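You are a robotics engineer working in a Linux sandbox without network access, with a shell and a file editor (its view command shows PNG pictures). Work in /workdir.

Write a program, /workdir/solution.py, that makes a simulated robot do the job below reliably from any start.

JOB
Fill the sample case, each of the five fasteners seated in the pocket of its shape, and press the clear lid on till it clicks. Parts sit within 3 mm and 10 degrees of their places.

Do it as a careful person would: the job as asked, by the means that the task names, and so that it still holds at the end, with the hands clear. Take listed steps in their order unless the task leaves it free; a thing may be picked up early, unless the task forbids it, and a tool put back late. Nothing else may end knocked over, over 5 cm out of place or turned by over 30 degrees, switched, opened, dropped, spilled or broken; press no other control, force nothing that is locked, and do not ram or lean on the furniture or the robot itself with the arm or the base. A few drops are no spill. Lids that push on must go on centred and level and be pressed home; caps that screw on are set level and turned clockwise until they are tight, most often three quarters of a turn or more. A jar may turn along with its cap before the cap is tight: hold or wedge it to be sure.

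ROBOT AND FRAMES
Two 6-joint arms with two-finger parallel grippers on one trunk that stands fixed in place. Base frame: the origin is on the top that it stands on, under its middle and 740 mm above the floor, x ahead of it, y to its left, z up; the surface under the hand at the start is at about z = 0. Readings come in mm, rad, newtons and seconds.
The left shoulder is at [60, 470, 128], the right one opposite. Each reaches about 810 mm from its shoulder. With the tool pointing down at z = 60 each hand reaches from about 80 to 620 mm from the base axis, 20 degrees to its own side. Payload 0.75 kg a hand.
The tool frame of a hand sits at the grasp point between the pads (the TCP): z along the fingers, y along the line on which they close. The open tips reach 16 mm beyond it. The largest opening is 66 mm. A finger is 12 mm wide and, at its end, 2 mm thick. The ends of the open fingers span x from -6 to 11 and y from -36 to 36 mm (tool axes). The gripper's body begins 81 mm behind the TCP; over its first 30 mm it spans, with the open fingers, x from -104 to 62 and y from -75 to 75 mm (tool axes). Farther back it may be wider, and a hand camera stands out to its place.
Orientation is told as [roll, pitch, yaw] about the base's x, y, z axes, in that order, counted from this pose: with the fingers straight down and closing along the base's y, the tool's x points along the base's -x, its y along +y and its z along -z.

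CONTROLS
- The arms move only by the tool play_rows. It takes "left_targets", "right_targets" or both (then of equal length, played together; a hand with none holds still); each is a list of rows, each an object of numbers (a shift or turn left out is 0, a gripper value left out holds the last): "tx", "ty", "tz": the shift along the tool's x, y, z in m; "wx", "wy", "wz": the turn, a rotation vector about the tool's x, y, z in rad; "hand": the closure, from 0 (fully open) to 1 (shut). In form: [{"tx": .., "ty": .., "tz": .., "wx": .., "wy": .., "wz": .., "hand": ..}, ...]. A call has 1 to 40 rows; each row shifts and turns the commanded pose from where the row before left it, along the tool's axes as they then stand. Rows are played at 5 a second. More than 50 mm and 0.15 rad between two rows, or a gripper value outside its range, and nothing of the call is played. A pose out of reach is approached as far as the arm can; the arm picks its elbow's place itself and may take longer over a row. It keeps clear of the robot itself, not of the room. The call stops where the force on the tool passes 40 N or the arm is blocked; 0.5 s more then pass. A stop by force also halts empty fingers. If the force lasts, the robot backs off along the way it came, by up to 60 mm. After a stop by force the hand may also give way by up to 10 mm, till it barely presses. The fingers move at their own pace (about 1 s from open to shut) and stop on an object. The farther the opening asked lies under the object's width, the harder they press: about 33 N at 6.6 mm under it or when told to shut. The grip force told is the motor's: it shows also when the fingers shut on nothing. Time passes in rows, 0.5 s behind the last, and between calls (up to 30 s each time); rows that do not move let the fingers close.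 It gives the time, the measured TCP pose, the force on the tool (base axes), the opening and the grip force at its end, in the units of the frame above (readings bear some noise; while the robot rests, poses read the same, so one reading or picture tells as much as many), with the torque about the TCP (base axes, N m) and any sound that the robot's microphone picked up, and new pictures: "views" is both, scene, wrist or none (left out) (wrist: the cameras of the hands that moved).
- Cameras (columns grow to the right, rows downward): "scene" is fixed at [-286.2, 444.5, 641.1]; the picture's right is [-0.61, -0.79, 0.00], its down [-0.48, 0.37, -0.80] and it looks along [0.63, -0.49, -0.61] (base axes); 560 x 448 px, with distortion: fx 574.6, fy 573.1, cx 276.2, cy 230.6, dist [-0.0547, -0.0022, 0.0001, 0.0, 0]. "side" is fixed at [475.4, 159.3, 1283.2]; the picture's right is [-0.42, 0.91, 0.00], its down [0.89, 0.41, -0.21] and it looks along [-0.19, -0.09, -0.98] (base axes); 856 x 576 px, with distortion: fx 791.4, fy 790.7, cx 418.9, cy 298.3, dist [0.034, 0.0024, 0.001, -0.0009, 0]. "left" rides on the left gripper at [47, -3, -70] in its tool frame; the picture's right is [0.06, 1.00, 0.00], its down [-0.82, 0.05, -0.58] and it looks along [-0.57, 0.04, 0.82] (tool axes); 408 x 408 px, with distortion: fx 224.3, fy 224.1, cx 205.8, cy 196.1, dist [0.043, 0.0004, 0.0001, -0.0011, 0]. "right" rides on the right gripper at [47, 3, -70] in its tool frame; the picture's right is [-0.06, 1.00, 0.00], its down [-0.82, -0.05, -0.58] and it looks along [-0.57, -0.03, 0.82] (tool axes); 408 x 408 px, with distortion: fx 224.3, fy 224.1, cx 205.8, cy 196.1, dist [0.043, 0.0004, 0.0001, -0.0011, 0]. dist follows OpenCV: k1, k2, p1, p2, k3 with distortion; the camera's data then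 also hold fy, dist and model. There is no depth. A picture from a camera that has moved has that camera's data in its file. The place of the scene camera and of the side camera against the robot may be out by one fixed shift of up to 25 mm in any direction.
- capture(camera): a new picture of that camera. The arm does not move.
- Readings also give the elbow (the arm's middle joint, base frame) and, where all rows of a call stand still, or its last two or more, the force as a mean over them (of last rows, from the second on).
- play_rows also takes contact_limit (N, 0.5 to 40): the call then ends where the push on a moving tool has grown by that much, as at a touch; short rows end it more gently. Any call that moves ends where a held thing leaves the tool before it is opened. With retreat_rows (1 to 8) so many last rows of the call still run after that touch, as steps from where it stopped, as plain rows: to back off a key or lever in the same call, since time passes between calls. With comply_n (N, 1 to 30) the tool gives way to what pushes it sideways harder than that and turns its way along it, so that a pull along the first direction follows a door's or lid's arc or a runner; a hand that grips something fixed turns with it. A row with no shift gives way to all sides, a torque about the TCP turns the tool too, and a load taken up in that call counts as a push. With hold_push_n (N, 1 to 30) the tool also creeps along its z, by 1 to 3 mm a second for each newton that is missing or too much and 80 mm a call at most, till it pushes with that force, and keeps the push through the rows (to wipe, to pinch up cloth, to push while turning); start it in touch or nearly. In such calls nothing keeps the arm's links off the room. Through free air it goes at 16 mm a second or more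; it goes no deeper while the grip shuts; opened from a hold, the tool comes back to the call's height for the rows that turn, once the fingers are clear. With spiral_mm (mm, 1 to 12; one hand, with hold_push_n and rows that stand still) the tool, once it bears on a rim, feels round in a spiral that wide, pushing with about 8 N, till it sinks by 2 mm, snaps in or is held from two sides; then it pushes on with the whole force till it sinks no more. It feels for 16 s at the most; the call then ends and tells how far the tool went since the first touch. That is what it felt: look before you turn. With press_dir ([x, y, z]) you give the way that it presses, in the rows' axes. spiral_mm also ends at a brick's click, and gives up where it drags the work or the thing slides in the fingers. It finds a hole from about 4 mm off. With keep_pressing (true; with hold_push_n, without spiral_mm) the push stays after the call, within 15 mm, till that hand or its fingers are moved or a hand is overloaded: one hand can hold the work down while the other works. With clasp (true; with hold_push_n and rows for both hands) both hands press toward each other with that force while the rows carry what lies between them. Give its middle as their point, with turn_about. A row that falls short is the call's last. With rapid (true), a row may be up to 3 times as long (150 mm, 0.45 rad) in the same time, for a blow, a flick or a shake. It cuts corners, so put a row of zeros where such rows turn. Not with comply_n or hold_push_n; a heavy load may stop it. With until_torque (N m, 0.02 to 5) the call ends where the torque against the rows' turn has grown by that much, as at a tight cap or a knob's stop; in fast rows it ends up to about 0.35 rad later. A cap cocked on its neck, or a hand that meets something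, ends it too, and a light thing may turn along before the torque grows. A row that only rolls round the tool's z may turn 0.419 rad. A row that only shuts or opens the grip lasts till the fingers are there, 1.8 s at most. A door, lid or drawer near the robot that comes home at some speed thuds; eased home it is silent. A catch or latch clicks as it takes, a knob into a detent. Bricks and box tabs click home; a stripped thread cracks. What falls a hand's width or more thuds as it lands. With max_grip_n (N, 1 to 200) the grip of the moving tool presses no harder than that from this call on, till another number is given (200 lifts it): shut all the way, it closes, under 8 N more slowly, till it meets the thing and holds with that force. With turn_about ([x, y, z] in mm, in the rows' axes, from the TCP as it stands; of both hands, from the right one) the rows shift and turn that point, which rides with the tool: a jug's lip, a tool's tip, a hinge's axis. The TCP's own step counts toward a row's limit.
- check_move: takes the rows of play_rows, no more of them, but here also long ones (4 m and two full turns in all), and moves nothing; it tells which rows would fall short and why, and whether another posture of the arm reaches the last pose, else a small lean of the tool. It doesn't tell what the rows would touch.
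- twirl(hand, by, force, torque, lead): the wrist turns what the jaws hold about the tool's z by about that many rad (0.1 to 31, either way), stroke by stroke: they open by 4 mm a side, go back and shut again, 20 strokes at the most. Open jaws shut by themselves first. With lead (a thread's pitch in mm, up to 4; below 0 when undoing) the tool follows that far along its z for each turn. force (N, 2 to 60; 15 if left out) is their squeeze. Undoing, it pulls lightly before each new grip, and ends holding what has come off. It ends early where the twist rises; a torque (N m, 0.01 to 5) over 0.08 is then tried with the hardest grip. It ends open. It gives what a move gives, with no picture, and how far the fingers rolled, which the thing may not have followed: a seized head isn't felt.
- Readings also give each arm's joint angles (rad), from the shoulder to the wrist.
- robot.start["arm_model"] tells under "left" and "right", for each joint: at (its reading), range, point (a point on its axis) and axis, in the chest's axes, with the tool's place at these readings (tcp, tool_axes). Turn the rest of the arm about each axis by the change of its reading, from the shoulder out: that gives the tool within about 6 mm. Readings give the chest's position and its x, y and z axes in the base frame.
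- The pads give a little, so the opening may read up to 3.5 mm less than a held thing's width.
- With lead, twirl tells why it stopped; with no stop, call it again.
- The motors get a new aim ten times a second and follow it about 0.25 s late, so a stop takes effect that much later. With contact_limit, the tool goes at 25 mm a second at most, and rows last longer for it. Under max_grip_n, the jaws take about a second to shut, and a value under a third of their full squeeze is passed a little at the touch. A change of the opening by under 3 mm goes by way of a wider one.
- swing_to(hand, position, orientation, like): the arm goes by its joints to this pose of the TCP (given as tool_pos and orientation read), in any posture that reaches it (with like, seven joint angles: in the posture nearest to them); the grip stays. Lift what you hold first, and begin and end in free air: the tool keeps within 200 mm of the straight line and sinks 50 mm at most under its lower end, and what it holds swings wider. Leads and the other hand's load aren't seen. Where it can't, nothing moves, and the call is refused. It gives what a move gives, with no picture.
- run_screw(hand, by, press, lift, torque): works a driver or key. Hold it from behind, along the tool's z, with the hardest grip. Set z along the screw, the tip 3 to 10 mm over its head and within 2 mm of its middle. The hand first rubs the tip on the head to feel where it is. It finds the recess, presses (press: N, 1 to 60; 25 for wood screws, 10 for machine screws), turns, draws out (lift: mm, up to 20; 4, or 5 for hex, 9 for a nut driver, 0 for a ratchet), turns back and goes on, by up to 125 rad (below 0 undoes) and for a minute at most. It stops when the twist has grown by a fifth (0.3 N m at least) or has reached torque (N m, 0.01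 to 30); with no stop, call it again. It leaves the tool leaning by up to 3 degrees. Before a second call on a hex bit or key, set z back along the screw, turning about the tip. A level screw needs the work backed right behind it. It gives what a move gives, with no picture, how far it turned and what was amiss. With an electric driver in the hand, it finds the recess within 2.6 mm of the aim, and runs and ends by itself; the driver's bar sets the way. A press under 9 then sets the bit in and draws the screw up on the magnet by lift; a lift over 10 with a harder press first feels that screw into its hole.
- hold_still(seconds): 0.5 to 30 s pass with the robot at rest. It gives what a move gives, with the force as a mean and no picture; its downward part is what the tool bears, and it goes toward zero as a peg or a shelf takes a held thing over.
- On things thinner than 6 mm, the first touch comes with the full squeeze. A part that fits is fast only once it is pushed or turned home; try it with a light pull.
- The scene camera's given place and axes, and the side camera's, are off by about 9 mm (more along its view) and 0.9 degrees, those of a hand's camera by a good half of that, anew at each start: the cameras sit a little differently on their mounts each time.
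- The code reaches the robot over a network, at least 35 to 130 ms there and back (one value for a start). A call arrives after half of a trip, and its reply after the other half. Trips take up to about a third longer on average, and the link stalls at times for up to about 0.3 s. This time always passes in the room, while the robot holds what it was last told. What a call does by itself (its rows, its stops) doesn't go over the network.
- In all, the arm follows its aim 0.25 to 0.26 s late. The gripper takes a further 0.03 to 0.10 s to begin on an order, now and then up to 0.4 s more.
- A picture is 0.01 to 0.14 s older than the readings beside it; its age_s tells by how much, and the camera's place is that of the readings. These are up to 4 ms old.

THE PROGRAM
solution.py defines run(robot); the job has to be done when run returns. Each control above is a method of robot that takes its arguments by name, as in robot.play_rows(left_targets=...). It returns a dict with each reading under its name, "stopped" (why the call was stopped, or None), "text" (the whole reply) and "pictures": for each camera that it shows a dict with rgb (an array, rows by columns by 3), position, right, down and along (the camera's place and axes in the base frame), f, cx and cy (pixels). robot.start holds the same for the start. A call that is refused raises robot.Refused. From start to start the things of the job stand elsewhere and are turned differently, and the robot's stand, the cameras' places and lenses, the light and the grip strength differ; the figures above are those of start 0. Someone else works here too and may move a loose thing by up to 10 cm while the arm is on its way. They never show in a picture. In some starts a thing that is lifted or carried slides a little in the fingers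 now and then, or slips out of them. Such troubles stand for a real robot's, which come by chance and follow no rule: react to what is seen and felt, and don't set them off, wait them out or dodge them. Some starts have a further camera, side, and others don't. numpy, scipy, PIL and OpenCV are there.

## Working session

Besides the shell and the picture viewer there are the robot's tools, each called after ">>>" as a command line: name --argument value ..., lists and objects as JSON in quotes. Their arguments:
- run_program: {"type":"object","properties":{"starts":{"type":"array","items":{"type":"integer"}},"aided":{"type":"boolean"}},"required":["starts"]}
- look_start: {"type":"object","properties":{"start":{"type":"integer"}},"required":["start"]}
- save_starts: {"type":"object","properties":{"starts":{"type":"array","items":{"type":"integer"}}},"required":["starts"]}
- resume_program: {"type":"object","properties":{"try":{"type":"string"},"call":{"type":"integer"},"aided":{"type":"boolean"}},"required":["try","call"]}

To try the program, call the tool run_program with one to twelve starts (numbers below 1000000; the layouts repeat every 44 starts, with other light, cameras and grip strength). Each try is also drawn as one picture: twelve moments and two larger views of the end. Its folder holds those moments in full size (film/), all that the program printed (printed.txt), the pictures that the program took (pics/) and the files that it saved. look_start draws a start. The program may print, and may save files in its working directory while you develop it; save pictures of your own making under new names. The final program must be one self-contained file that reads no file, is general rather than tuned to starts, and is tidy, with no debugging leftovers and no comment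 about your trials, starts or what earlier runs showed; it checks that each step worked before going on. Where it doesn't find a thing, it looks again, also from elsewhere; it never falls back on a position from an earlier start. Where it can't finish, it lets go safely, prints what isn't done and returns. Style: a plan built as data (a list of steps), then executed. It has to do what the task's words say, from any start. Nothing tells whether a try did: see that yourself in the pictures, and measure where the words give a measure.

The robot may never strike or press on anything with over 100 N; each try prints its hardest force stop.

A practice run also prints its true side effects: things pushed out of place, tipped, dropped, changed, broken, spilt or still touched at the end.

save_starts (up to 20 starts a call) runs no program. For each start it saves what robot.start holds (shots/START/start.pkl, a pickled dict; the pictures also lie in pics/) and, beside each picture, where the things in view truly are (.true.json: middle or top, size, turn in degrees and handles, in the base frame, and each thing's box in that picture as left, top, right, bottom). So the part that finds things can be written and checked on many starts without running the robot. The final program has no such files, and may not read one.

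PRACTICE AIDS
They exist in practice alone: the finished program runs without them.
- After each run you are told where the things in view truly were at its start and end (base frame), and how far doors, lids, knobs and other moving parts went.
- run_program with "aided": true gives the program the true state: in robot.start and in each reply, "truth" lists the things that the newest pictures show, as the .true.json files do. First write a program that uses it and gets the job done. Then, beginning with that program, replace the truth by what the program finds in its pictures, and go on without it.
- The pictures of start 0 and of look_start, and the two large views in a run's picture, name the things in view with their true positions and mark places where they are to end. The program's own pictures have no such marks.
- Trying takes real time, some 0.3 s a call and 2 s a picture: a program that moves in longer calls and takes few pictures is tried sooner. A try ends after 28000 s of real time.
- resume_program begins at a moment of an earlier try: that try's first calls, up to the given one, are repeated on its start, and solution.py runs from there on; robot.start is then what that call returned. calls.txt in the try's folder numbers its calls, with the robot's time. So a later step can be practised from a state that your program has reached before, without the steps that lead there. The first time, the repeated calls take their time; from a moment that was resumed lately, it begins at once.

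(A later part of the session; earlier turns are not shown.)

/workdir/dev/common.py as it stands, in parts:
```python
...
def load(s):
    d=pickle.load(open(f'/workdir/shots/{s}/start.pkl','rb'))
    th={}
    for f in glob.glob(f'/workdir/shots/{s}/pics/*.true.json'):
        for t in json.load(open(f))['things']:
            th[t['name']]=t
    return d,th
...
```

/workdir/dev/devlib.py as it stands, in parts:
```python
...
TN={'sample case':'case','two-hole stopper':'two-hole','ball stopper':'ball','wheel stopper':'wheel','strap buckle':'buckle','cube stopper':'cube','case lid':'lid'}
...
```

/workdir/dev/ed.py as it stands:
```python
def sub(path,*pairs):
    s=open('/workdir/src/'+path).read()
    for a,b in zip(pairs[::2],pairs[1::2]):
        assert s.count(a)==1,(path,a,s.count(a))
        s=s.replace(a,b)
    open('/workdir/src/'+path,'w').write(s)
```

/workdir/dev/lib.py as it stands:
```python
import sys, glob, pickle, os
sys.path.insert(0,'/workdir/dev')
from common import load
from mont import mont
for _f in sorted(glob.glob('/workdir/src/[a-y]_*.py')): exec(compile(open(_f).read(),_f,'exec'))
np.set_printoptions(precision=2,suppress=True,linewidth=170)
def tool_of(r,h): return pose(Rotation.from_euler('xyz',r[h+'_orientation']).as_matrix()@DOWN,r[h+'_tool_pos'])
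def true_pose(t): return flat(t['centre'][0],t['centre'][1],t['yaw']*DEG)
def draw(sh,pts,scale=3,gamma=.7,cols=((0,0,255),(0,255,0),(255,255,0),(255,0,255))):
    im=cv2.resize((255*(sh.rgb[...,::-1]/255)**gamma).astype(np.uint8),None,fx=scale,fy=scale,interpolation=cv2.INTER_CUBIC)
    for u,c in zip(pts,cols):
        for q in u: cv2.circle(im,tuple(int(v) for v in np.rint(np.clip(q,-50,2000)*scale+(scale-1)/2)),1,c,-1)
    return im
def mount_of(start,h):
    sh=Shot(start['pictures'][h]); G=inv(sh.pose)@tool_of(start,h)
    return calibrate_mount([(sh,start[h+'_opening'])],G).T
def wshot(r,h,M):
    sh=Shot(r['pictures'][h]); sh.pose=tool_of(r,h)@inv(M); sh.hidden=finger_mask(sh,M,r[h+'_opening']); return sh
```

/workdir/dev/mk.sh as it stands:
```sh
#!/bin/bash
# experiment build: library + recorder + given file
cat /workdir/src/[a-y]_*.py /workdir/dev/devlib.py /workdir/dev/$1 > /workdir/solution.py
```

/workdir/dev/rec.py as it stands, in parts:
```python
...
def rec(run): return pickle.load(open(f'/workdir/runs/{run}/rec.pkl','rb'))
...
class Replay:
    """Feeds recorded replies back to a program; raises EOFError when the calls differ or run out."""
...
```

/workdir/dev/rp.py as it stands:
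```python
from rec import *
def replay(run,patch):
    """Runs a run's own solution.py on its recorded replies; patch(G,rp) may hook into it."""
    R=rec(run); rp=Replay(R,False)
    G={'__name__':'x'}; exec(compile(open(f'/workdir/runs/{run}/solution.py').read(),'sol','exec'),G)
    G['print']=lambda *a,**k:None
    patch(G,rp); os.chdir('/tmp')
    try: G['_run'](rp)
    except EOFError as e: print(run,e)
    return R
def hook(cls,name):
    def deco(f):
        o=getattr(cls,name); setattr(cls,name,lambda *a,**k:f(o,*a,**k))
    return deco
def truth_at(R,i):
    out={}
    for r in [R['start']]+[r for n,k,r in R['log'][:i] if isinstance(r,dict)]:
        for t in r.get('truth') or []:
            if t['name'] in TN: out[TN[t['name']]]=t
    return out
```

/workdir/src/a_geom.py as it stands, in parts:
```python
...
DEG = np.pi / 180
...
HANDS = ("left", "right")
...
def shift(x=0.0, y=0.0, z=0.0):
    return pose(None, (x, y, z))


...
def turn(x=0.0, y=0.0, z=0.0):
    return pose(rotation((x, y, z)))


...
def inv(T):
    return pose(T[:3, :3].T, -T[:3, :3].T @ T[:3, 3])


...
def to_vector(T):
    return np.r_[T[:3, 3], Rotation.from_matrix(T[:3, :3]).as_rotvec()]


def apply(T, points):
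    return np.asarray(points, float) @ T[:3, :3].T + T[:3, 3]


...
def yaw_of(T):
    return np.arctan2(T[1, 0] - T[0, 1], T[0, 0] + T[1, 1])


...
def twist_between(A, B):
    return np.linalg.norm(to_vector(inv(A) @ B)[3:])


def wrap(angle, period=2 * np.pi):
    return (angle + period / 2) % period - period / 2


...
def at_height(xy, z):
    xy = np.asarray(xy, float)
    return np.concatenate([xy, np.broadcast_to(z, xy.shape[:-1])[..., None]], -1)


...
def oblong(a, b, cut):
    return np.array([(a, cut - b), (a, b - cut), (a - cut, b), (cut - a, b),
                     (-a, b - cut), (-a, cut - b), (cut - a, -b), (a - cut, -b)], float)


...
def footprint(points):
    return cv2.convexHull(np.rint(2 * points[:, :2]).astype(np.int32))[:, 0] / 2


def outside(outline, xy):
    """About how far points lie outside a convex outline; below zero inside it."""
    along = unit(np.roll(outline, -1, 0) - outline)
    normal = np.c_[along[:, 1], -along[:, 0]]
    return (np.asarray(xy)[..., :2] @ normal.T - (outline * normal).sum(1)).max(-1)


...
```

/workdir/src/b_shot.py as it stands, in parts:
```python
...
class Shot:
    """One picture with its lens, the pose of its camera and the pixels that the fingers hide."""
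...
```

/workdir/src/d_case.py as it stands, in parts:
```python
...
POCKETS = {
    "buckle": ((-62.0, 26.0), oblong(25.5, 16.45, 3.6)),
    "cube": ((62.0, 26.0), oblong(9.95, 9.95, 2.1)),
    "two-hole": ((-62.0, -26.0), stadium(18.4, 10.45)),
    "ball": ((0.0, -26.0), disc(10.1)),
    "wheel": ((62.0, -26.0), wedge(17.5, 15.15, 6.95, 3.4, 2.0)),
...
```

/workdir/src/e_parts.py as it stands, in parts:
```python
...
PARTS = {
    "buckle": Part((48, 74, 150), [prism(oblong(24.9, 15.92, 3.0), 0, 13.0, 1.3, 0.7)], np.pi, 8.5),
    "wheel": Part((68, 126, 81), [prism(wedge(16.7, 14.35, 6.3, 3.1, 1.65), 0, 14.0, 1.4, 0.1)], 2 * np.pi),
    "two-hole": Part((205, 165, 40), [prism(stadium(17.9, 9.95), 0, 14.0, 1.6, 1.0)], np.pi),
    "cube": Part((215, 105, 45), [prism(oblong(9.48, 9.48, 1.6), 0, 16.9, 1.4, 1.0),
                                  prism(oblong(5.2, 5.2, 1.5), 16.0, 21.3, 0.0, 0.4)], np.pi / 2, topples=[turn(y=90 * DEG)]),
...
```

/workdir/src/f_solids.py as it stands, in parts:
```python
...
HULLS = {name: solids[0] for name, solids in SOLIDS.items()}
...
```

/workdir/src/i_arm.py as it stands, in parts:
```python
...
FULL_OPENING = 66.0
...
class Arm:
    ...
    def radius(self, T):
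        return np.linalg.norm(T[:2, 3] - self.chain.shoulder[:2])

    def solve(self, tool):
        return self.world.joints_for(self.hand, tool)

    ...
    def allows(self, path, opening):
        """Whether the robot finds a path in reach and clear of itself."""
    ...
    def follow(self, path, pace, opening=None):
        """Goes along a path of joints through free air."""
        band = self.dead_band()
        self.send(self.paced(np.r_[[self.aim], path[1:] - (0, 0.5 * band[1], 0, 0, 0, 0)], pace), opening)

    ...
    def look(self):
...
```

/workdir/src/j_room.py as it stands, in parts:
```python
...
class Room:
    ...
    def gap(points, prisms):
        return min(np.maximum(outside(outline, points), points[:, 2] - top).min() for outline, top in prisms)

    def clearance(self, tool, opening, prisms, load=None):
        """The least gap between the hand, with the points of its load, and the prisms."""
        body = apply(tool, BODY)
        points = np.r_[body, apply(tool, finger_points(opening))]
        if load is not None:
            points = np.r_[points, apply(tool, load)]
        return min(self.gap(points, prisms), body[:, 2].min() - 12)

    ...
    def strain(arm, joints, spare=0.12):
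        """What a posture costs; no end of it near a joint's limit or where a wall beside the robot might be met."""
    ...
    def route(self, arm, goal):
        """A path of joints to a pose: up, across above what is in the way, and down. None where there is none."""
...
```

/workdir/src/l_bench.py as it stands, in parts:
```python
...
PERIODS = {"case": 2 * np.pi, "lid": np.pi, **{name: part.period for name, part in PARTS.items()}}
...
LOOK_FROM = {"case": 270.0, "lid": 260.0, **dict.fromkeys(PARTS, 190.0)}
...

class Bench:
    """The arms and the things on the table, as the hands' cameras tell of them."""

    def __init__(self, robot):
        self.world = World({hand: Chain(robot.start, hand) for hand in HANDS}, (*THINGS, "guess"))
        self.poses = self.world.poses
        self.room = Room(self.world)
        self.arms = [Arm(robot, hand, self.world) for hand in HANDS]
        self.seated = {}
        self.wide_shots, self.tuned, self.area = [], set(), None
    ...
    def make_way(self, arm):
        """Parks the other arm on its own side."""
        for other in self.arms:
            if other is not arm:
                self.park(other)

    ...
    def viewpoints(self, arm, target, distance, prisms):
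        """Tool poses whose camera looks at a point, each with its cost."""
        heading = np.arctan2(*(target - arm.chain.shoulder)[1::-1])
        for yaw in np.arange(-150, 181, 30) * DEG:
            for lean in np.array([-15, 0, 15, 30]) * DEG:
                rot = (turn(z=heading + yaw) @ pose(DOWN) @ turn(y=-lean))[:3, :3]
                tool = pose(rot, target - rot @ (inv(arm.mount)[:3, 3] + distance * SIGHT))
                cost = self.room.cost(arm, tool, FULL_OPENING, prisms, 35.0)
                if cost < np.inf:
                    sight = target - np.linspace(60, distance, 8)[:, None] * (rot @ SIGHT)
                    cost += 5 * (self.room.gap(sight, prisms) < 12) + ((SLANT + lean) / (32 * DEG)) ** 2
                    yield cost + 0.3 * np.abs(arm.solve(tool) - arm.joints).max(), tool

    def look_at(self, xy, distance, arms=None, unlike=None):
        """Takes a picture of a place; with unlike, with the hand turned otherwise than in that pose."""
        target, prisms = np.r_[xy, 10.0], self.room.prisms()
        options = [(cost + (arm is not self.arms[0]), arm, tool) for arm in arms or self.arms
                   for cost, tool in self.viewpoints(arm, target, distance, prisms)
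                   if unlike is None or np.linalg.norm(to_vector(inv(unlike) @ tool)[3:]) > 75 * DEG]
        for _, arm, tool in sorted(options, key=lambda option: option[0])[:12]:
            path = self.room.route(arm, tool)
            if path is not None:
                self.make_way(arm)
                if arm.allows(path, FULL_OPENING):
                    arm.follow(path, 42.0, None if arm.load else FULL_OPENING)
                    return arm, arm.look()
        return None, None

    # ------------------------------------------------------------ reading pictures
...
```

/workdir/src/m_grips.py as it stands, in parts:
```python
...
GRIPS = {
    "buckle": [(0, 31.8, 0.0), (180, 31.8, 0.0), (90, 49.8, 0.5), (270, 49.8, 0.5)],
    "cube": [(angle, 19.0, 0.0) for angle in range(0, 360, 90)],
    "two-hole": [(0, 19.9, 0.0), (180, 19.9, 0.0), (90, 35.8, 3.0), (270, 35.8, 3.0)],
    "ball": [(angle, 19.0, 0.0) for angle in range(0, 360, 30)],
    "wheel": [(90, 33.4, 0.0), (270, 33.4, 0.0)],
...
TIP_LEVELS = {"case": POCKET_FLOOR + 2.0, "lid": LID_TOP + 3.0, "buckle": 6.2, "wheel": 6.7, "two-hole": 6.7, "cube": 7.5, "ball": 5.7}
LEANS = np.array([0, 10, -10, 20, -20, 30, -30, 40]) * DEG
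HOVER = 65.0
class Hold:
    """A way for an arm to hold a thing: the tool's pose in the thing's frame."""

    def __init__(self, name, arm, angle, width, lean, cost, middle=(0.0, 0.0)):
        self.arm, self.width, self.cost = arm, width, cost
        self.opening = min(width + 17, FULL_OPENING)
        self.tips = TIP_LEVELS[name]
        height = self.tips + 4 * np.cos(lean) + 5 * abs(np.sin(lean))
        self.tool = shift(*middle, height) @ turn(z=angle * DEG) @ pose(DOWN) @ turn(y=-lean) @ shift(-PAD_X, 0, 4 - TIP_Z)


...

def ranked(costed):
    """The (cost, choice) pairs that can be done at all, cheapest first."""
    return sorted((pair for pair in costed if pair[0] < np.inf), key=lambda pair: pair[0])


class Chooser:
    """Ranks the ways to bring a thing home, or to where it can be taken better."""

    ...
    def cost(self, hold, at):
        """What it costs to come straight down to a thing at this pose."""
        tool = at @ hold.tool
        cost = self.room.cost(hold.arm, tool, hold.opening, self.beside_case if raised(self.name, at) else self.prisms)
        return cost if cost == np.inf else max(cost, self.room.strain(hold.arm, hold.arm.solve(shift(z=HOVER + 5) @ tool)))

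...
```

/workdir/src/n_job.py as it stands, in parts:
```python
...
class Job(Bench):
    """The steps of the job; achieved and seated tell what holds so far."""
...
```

View /workdir/runs/032_start19/film.png

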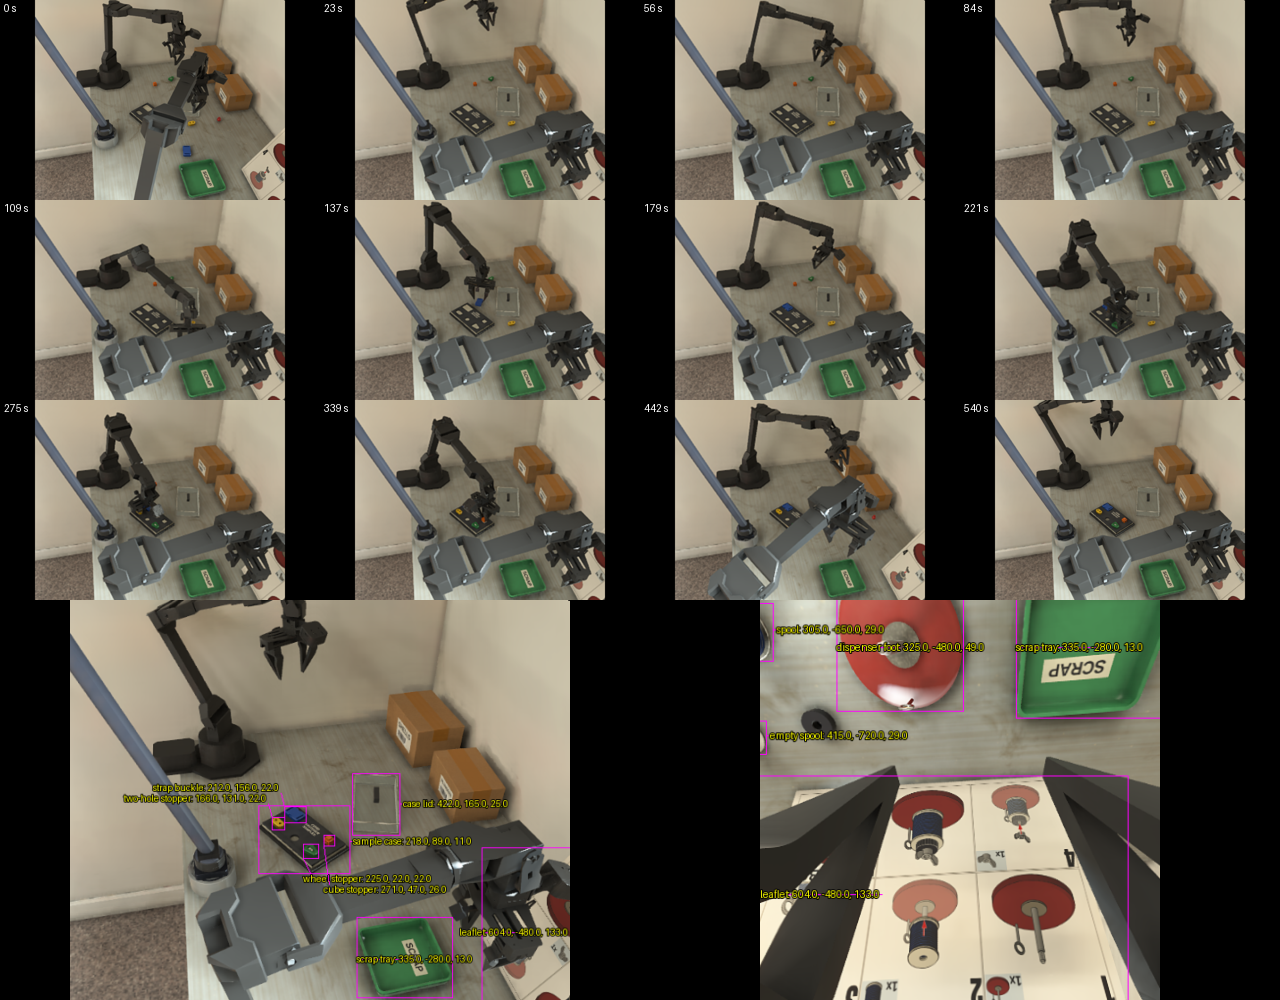

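```bash
cd /workdir/dev; cat > dump.py <<'E'
"""Replays a run up to a call and pickles the job's state as plain data; job_at() rebuilds it on the current sources."""
from rp import *
import sys
class Stop(BaseException): pass
def dump(run,call):
    box={}
    def patch(G,rp):
        @hook(G['Job'],'__init__')
        def _(o,J,*a): o(J,*a); box['J']=J
        @hook(G['Job'],'recover')
        def _(o,J):
            if rp.i>=call: raise Stop
            o(J)
        @hook(G['Job'],'fetch')
        def _(o,J,n):
            if rp.i>=call: raise Stop
            return o(J,n)
    try: replay(run,patch)
    except Stop: pass
    J=box['J']; W=J.world
    pickle.dump(dict(errors=W.errors,cov=W.cov,poses=dict(W.poses),tall=J.room.tall,seated=J.seated,area=J.area,
        arms=[{k:getattr(a,k) for k in ('joints','aim','mount','opening')} for a in J.arms],wide=[(a.hand,dict(s.__dict__)) for a,s in J.wide_shots]),open(f'/tmp/job_{run}_{call}.pkl','wb'))
def job_at(run,call):
    f=f'/tmp/job_{run}_{call}.pkl'
    if not os.path.exists(f): dump(run,call)
    d=pickle.load(open(f,'rb')); J=Job(Replay(rec(run))); W=J.world
    W.errors,W.cov=d['errors'],d['cov']; W.poses.update(d['poses']); J.room.tall,J.seated,J.area=d['tall'],d['seated'],d['area']
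    for a,v in zip(J.arms,d['arms']): a.__dict__.update(v)
    for h,v in d['wide']:
        s=Shot.__new__(Shot); s.__dict__.update(v); J.wide_shots.append((J.arms[HANDS.index(h)],s))
    return J
E
cat > t70.py <<'E'
from dump import *
J=job_at('032_start19',299); print(J.poses['ball'][:3,3],[ (o.min(0),o.max(0)) for o in J.room.tall],J.arms[0].chain.wrist_in_tool,J.arms[0].chain.limits)
prisms=J.room.prisms(['ball'])
for arm in J.arms:
    for lean in (30,35,40,45,50):
        best=[]
        for ang in range(0,360,10):
            h=Hold('ball',arm,ang,19,lean*DEG,0); T=J.poses['ball']@h.tool
            st=[np.linalg.norm(apply(shift(z=z)@T,arm.chain.wrist_in_tool)-arm.chain.shoulder) for z in (0,45,70)]
            best.append((st[0],ang,np.round(st),round(J.room.clearance(T,36,prisms),1),round(J.room.clearance(T,36,J.room.fixed),1)))
        print(arm.hand,lean,[b[1:] for b in sorted(best,key=lambda b:b[0])[:5:2]])
E
timeout 400 python t70.py
```

```text
[605.11  10.72  -0.  ] [(array([560.,  70.]), array([890., 690.]))] [  -0.24    0.23 -199.72] [[-3.05  3.05]
 [-1.82  1.22]
 [ 0.03  3.11]
 [-3.05  3.05]
 [-1.83  2.2 ]
 [-3.05  3.05]]
left 30 [(290, array([614., 621., 626.]), np.float64(-22.3), np.float64(32.9)), (280, array([617., 624., 629.]), np.float64(-27.6), np.float64(32.9)), (270, array([624., 630., 635.]), np.float64(-36.3), np.float64(32.9))]
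left 35 [(290, array([598., 604., 609.]), np.float64(-21.9), np.float64(25.4)), (280, array([601., 607., 612.]), np.float64(-31.1), np.float64(25.4)), (270, array([609., 615., 620.]), np.float64(-41.3), np.float64(25.4))]
left 40 [(290, array([582., 587., 592.]), np.float64(-24.9), np.float64(17.7)), (280, array([586., 591., 596.]), np.float64(-30.6), np.float64(17.7)), (270, array([595., 600., 605.]), np.float64(-40.4), np.float64(17.7))]
left 45 [(290, array([567., 572., 576.]), np.float64(-20.4), np.float64(9.8)), (280, array([572., 577., 581.]), np.float64(-28.2), np.float64(9.8)), (270, array([582., 586., 590.]), np.float64(-39.0), np.float64(9.8))]
left 50 [(290, array([554., 558., 561.]), np.float64(-22.6), np.float64(1.8)), (280, array([559., 563., 566.]), np.float64(-32.2), np.float64(1.8)), (270, array([570., 574., 577.]), np.float64(-40.5), np.float64(1.8))]
right 30 [(10, array([629., 635., 640.]), np.float64(21.1), np.float64(32.9)), (0, array([632., 639., 643.]), np.float64(21.1), np.float64(32.9)), (350, array([639., 645., 650.]), np.float64(21.1), np.float64(32.9))]
right 35 [(10, array([612., 618., 623.]), np.float64(24.9), np.float64(25.4)), (0, array([616., 622., 627.]), np.float64(24.9), np.float64(25.4)), (350, array([624., 630., 635.]), np.float64(24.9), np.float64(25.4))]
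right 40 [(10, array([596., 602., 606.]), np.float64(17.7), np.float64(17.7)), (0, array([601., 606., 611.]), np.float64(17.7), np.float64(17.7)), (350, array([610., 616., 620.]), np.float64(17.7), np.float64(17.7))]
right 45 [(10, array([582., 586., 590.]), np.float64(9.8), np.float64(9.8)), (0, array([587., 592., 595.]), np.float64(9.8), np.float64(9.8)), (350, array([598., 602., 606.]), np.float64(9.8), np.float64(9.8))]
right 50 [(10, array([568., 572., 575.]), np.float64(1.8), np.float64(1.8)), (0, array([574., 578., 581.]), np.float64(1.8), np.float64(1.8)), (350, array([586., 589., 593.]), np.float64(1.8), np.float64(1.8))]
```

```bash
cd /workdir; grep -h -B0 -A1 "isn't where it was" runs/02[6-9]*/exp.txt runs/03*/exp.txt | grep " find " | cut -c1-90; ls shots | wc -l; ls shots/3 shots/3/pics; python - <<'E'
import json,glob
d=json.load(open(glob.glob('/workdir/shots/19/pics/*scene*.true.json')[0])); 
for t in (d if isinstance(d,list) else d.get('things',d)): print(t)
E
```

```text
176   find cube (357,16,15,-12°) (357,16,15,-12°) calls 3 cube 0.97/59 cube 0.98/60 cube 0
185   find cube (357,17,15,-12°) (357,17,15,-12°) calls 3 cube 0.97/58 cube 0.97/58 cube 0
194   find cube (357,17,15,-12°) (357,17,15,-12°) calls 3 cube 0.97/59 cube 0.95/58 cube 0
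203   find cube (357,17,15,-12°) (357,17,15,-12°) calls 3 cube 1.00/60 cube 1.00/60 cube 1
211   find two-hole (428,259,-0,169°) (428,259,-0,169°) calls 3 two- 1.00/84 two- 1.00/84
236   find ball (291,-47,-0,-4°) (316,3,-0,-3°) calls 3 ball 1.00/60 ball 1.00/60
118   find buckle (192,166,15,129°) (192,166,15,129°) calls 3 buck 0.96/72 buck 0.96/72 bu
127   find buckle (191,165,15,129°) (191,165,15,129°) calls 3 buck 0.95/70 buck 0.95/70 bu
136   find buckle (191,166,15,129°) (191,166,15,129°) calls 3 buck 0.97/74 buck 0.97/74 bu
145   find buckle (190,167,15,129°) (190,167,15,129°) calls 3 buck 0.93/68 buck 0.93/68 bu
153   find cube (300,271,-0,71°) (301,267,0,71°) calls 3 cube 1.00/65 cube 1.00/65
53   find buckle (285,-112,0,116°) (261,-31,0,106°) calls 4 buck 0.99/139 buck 0.99/140
96   find buckle (149,338,15,82°) (149,338,15,83°) calls 3 buck 0.86/99 buck 0.48/50 buck 
150   find buckle (149,343,15,83°) (149,343,15,83°) calls 9 buck 1.00/113 buck 1.00/113
163   find buckle (149,343,15,83°) (149,343,15,83°) calls 9 buck 1.00/112 buck 1.00/112
170   find cube (255,157,-0,24°) (255,157,0,23°) calls 3 cube 1.00/67 cube 1.00/67
1151   find case (114,286,0,-96°) (125,264,-0,-97°) calls 9 case 0.19/23 case 0.13/19 case
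1183   find buckle (147,343,17,84°) (148,344,17,85°) calls 21 buck 0.56/54 buck 0.77/80 bu
1212   find buckle (148,344,17,85°) (148,344,17,84°) calls 21 buck 0.56/54 buck 0.72/75 bu
51   find buckle (302,3,0,29°) (365,35,0,22°) calls 3 buck 1.00/95 buck 1.00/95
226   find cube (431,221,-0,2°) (387,194,-0,-0°) calls 3 cube 0.74/66 cube 0.64/56 cube 0.
42   find buckle (273,175,-0,141°) (361,222,0,151°) calls 3 buck 0.44/27 buck 1.00/58 buck
116   find buckle (373,-148,-0,77°) (370,-147,-0,78°) calls 4 buck 1.00/109 buck 1.00/109
259   find cube (340,244,4,4° TILT 90) (345,246,-0,5°) calls 3 cube 0.70/47 cube 0.56/37 c
121   find buckle (276,-60,0,-0°) (369,-46,0,-13°) calls 3 buck 1.00/113 buck 1.00/113
239   find ball (188,139,-0,9°) (237,115,-0,9°) calls 3 ball 0.84/42 ball 0.81/42 ball 0.8
167   find two-hole (374,-131,-0,28°) (367,-34,-0,27°) calls 3 two- 0.97/106 two- 0.97/106
299   find ball (529,14,0,26°) (605,11,-0,27°) calls 3 ball 0.82/33 ball 0.53/21 ball 0.49
44
shots/3:
pics
start.pkl

shots/3/pics:
000_left.json
000_left.png
000_left.true.json
000_right.json
000_right.png
000_right.true.json
000_scene.json
000_scene.png
000_scene.true.json
000_side.json
000_side.png
000_side.true.json
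{'name': 'sample case', 'centre': [218.0, 88.0, 11.0], 'size': [200.0, 118.0, 21.0], 'yaw': -62.0, 'tilt': 0, 'foot_top_z': [0.0, 21.0], 'box': [211, 230, 268, 279]}
{'name': 'two-hole stopper', 'centre': [394.0, 16.0, 7.0], 'size': [36.0, 20.0, 14.0], 'yaw': -174.0, 'tilt': 0, 'foot_top_z': [0.0, 14.0], 'box': [342, 270, 359, 283]}
{'name': 'ball stopper', 'centre': [531.0, 13.0, 11.0], 'size': [19.0, 19.0, 21.0], 'yaw': 163.0, 'tilt': 0, 'foot_top_z': [0.0, 21.0], 'box': [408, 262, 417, 272]}
{'name': 'wheel stopper', 'centre': [398.0, 392.0, 7.0], 'size': [34.0, 28.0, 14.0], 'yaw': 40.0, 'tilt': 0, 'foot_top_z': [0.0, 14.0], 'box': [298, 171, 312, 183]}
{'name': 'strap buckle', 'centre': [323.0, -137.0, 7.0], 'size': [50.0, 32.0, 13.0], 'yaw': 77.0, 'tilt': 0, 'foot_top_z': [0.0, 13.0], 'box': [330, 327, 350, 351]}
{'name': 'cube stopper', 'centre': [292.0, 357.0, 11.0], 'size': [19.0, 19.0, 21.0], 'yaw': 0.0, 'tilt': 0, 'foot_top_z': [0.0, 21.0], 'box': [264, 183, 273, 193]}
{'name': 'case lid', 'centre': [422.0, 165.0, 25.0], 'size': [193.0, 111.0, 50.0], 'yaw': -107.0, 'tilt': 0, 'foot_top_z': [0.0, 50.0], 'box': [331, 203, 369, 263]}
{'name': 'scrap tray', 'centre': [335.0, -280.0, 13.0], 'size': [140.0, 140.0, 25.0], 'yaw': -90.0, 'tilt': 0, 'foot_top_z': [0.0, 25.0], 'box': [321, 355, 428, 445]}
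{'name': 'stock carton', 'centre': [655.0, 150.0, 50.0], 'size': [180.0, 120.0, 100.0], 'yaw': -93.0, 'tilt': 0, 'foot_top_z': [0.0, 100.0], 'box': [401, 165, 488, 251]}
{'name': 'stock carton', 'centre': [645.0, 420.0, 60.0], 'size': [220.0, 140.0, 120.0], 'yaw': -88.0, 'tilt': 0, 'foot_top_z': [0.0, 120.0], 'box': [356, 100, 442, 188]}
{'name': 'dispenser foot', 'centre': [325.0, -480.0, 49.0], 'size': [130.0, 130.0, 98.0], 'yaw': -90.0, 'tilt': 0, 'foot_top_z': [0.0, 98.0]}
```

```bash
cd /workdir/dev; cat > t71.py <<'E'
"""How often a shifted fastener is left without a hold or a viewpoint."""
from rec import *
import json,sys
def truth(k):
    out={}
    for f in glob.glob(f'/workdir/shots/{k}/pics/*.true.json'):
        d=json.load(open(f))
        for t in (d if isinstance(d,list) else d['things']): out[t['name']+('%d'%t['size'][0] if 'carton' in t['name'] else '')]=t
    return out
def box(t,m=0): return apply(true_pose(t),at_height(oblong(t['size'][0]/2+m,t['size'][1]/2+m,.1+m/2),0.))[:,:2]
def job(k):
    class R: pass
    R.start=pickle.load(open(f'/workdir/shots/{k}/start.pkl','rb')); J=Job(R); tr=truth(k)
    for n,t in tr.items():
        if n in TN: J.poses[TN[n]]=true_pose(t)
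    J.room.tall=[footprint(np.concatenate([box(t,25) for n,t in tr.items() if 'carton' in n]))]
    return J,tr
if __name__=='__main__':
  rng=np.random.default_rng(int(sys.argv[1])); tot=bad=blind=0
  for k in range(int(sys.argv[1]),44,2):
    J,tr=job(k)
    for name in PARTS:
        home=J.poses[name]; prisms=J.room.prisms([name]); real=[(box(t),200) for n,t in tr.items() if TN.get(n)!=name]+J.room.fixed
        holds=[Hold(name,a,ang,w,l,0) for l in LEANS for a in J.arms for ang,w,_ in GRIPS[name]]
        for _ in range(8):
            a=rng.uniform(0,7); at=shift(*(rng.uniform(50,100)*np.array([np.cos(a),np.sin(a)])))@home@turn(z=rng.uniform(-.25,.25))
            if J.room.gap(apply(at,HULLS[name])*(1,1,0),real)<10: continue
            tot+=1
            ok=any(J.room.cost(h.arm,at@h.tool,h.opening,prisms)<np.inf and J.room.strain(h.arm,h.arm.solve(shift(z=HOVER+5)@at@h.tool))<np.inf for h in holds)
            see=any(True for arm in J.arms for _ in J.viewpoints(arm,np.r_[at[:2,3],10],LOOK_FROM[name],prisms))
            bad+=not ok; blind+=not see
            if not(ok and see): print(k,name,at[:2,3].round(),'yaw %.0f'%(yaw_of(at)/DEG),'r',[round(a.radius(at)) for a in J.arms],'gap %.0f'%J.room.gap(apply(at,HULLS[name])*(1,1,0),real),'tall %.0f'%outside(J.room.tall[0],at[:2,3]),'' if ok else 'NO HOLD','' if see else 'BLIND',flush=True)
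  print(tot,bad,blind)
E
python - <<'E'
from ed import sub
sub('m_grips.py','30, -30, 40])','30, -30, 38, 45])')
E
timeout 550 python t71.py 0 > /tmp/a0 & timeout 550 python t71.py 1 > /tmp/a1; wait; cat /tmp/a0 /tmp/a1
```

```text
0 cube [578. 258.] yaw 68 r [560, 893] gap 16 tall -22 NO HOLD 
0 cube [564. 245.] yaw 68 r [552, 875] gap 25 tall -7 NO HOLD 
4 two-hole [549.  77.] yaw 156 r [628, 734] gap 25 tall 15 NO HOLD 
5 buckle [586.  10.] yaw 8 r [698, 712] gap 34 tall 29 NO HOLD 
7 wheel [310. 253.] yaw -115 r [331, 765] gap 10 tall 265 NO HOLD 
15 buckle [552.  75.] yaw -61 r [631, 734] gap 14 tall 12 NO HOLD 
15 buckle [513. 140.] yaw -69 r [560, 760] gap 12 tall 48 NO HOLD 
19 ball [625.  -1.] yaw 177 r [735, 734] gap 53 tall 38 NO HOLD BLIND
21 two-hole [546. 154.] yaw -110 r [580, 791] gap 38 tall 14 NO HOLD 
21 two-hole [560. 194.] yaw -122 r [571, 831] gap 24 tall -1 NO HOLD 
21 cube [557. 304.] yaw 107 r [524, 920] gap 14 tall -3 NO HOLD 
23 two-hole [582. 317.] yaw -168 r [544, 944] gap 31 tall 16 NO HOLD 
23 two-hole [586. 323.] yaw -168 r [546, 951] gap 26 tall 10 NO HOLD 
23 two-hole [568. 321.] yaw -170 r [529, 940] gap 27 tall 11 NO HOLD 
23 two-hole [584. 327.] yaw -163 r [544, 954] gap 20 tall 6 NO HOLD 
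31 cube [499. 262.] yaw 84 r [486, 854] gap 40 tall 9 NO HOLD 
31 cube [441. 242.] yaw 82 r [444, 808] gap 14 tall 68 NO HOLD 
35 wheel [291. 361.] yaw 48 r [256, 862] gap 10 tall 261 NO HOLD 
41 two-hole [618.  29.] yaw -31 r [711, 749] gap 19 tall 7 NO HOLD BLIND
43 wheel [497. 327.] yaw -21 r [460, 909] gap 64 tall 56 NO HOLD 
43 wheel [503. 274.] yaw -23 r [485, 866] gap 65 tall 52 NO HOLD 
703 18 2Traceback (most recent call last):
  File "/workdir/dev/t71.py", line 21, in <module>
    J,tr=job(k)
         ~~~^^^
  File "/workdir/dev/t71.py", line 16, in job
    J.room.tall=[footprint(np.concatenate([box(t,25) for n,t in tr.items() if 'carton' in n]))]
                           ~~~~~~~~~~~~~~^^^^^^^^^^^^^^^^^^^^^^^^^^^^^^^^^^^^^^^^^^^^^^^^^^^^
ValueError: need at least one array to concatenate
```

```bash
cd /workdir/dev && python - <<'E'
from ed import sub
sub('l_bench.py','''        options = [(cost + (arm is not self.arms[0]), arm, tool) for arm in arms or self.arms
                   for cost, tool in self.viewpoints(arm, target, distance, prisms)
                   if unlike is None or np.linalg.norm(to_vector(inv(unlike) @ tool)[3:]) > 75 * DEG]
        for _, arm, tool in sorted(options, key=lambda option: option[0])[:12]:
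            path = self.room.route(arm, tool)
            if path is not None:
                self.make_way(arm)
                if arm.allows(path, FULL_OPENING):
                    arm.follow(path, 42.0, None if arm.load else FULL_OPENING)
                    return arm, arm.look()
        return None, None
''','''        for away in (distance, distance + 90):
            options = [(cost + (arm is not self.arms[0]), (arm, tool)) for arm in arms or self.arms
                       for cost, tool in self.viewpoints(arm, target, away, prisms)
                       if unlike is None or twist_between(unlike, tool) > 75 * DEG]
            for _, (arm, tool) in ranked(options)[:12]:
                path = self.room.route(arm, tool)
                if path is not None:
                    self.make_way(arm)
                    if arm.allows(path, FULL_OPENING):
                        arm.follow(path, 42.0, None if arm.load else FULL_OPENING)
                        return arm, arm.look()
        return None, None
''','''class Bench:
''','''def ranked(costed):
    """The (cost, choice) pairs that can be done at all, cheapest first."""
    return sorted((pair for pair in costed if pair[0] < np.inf), key=lambda pair: pair[0])


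class Bench:
''','for lean in np.array([-15, 0, 15, 30]) * DEG:','for lean in np.array([-15, 0, 15, 30, 45]) * DEG:')
sub('m_grips.py','''def ranked(costed):
    """The (cost, choice) pairs that can be done at all, cheapest first."""
    return sorted((pair for pair in costed if pair[0] < np.inf), key=lambda pair: pair[0])


''','')
E
cat > tr.py <<'E'
"""Outcome of aided runs by the last truth seen: each part's offset from its pocket, its tilt, the lid's height."""
from rp import *
import sys
for d in sorted(glob.glob(f'/workdir/runs/{sys.argv[1]}_*')):
    run=os.path.basename(d); R=rec(run); tr=truth_at(R,10**9)
    if 'case' not in tr: continue
    C=true_pose(tr['case']); s=''
    for n in PARTS:
        t=tr[n]; T=inv(C)@true_pose(t); s+=' %s %.1f/%.0f°/t%s/z%.0f'%(n[:4],np.linalg.norm(T[:2,3]-POCKETS[n][0]),wrap(yaw_of(T),PERIODS[n] or .001)/DEG,t['tilt'],t['centre'][2])
    print(run,s,'lid z',tr['lid']['centre'][2],'t',tr['lid']['tilt'])
E
python tr.py 032; cd ..; bash dev/mk.sh log.py
```

```text
032_start11  buck 1.1/0°/t0/z22 whee 0.8/0°/t0/z22 two- 1.2/-1°/t0/z22 cube 0.4/-1°/t0/z26 ball 1.1/-0°/t0/z26 lid z 34.0 t 0
032_start12  buck 1.1/0°/t0/z22 whee 1.3/0°/t0/z22 two- 0.9/0°/t0/z22 cube 0.8/0°/t0/z26 ball 2.2/-0°/t3/z26 lid z 34.0 t 0
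032_start15  buck 0.6/-1°/t0/z22 whee 0.4/0°/t0/z22 two- 1.2/1°/t0/z22 cube 0.3/-1°/t0/z26 ball 1.7/0°/t0/z26 lid z 34.0 t 0
032_start16  buck 0.7/0°/t0/z22 whee 0.4/0°/t0/z22 two- 0.2/0°/t0/z22 cube 0.9/0°/t0/z26 ball 1.1/-0°/t0/z26 lid z 34.0 t 0
032_start17  buck 0.4/0°/t0/z22 whee 1.1/-1°/t0/z22 two- 1.2/-1°/t0/z22 cube 1.1/-1°/t0/z26 ball 1.8/-0°/t7/z26 lid z 34.0 t 0
032_start19  buck 0.2/1°/t0/z22 whee 0.9/1°/t0/z22 two- 0.5/0°/t0/z22 cube 1.1/1°/t0/z26 ball 417.2/-0°/t0/z11 lid z 25.0 t 0
032_start30  buck 0.5/0°/t0/z22 whee 0.5/0°/t0/z22 two- 0.6/0°/t0/z22 cube 0.7/0°/t0/z26 ball 1.6/0°/t0/z26 lid z 34.0 t 0
032_start9  buck 0.7/0°/t0/z22 whee 1.2/0°/t0/z22 two- 0.7/0°/t0/z22 cube 0.5/-0°/t0/z26 ball 2.3/0°/t0/z26 lid z 34.0 t 0
```

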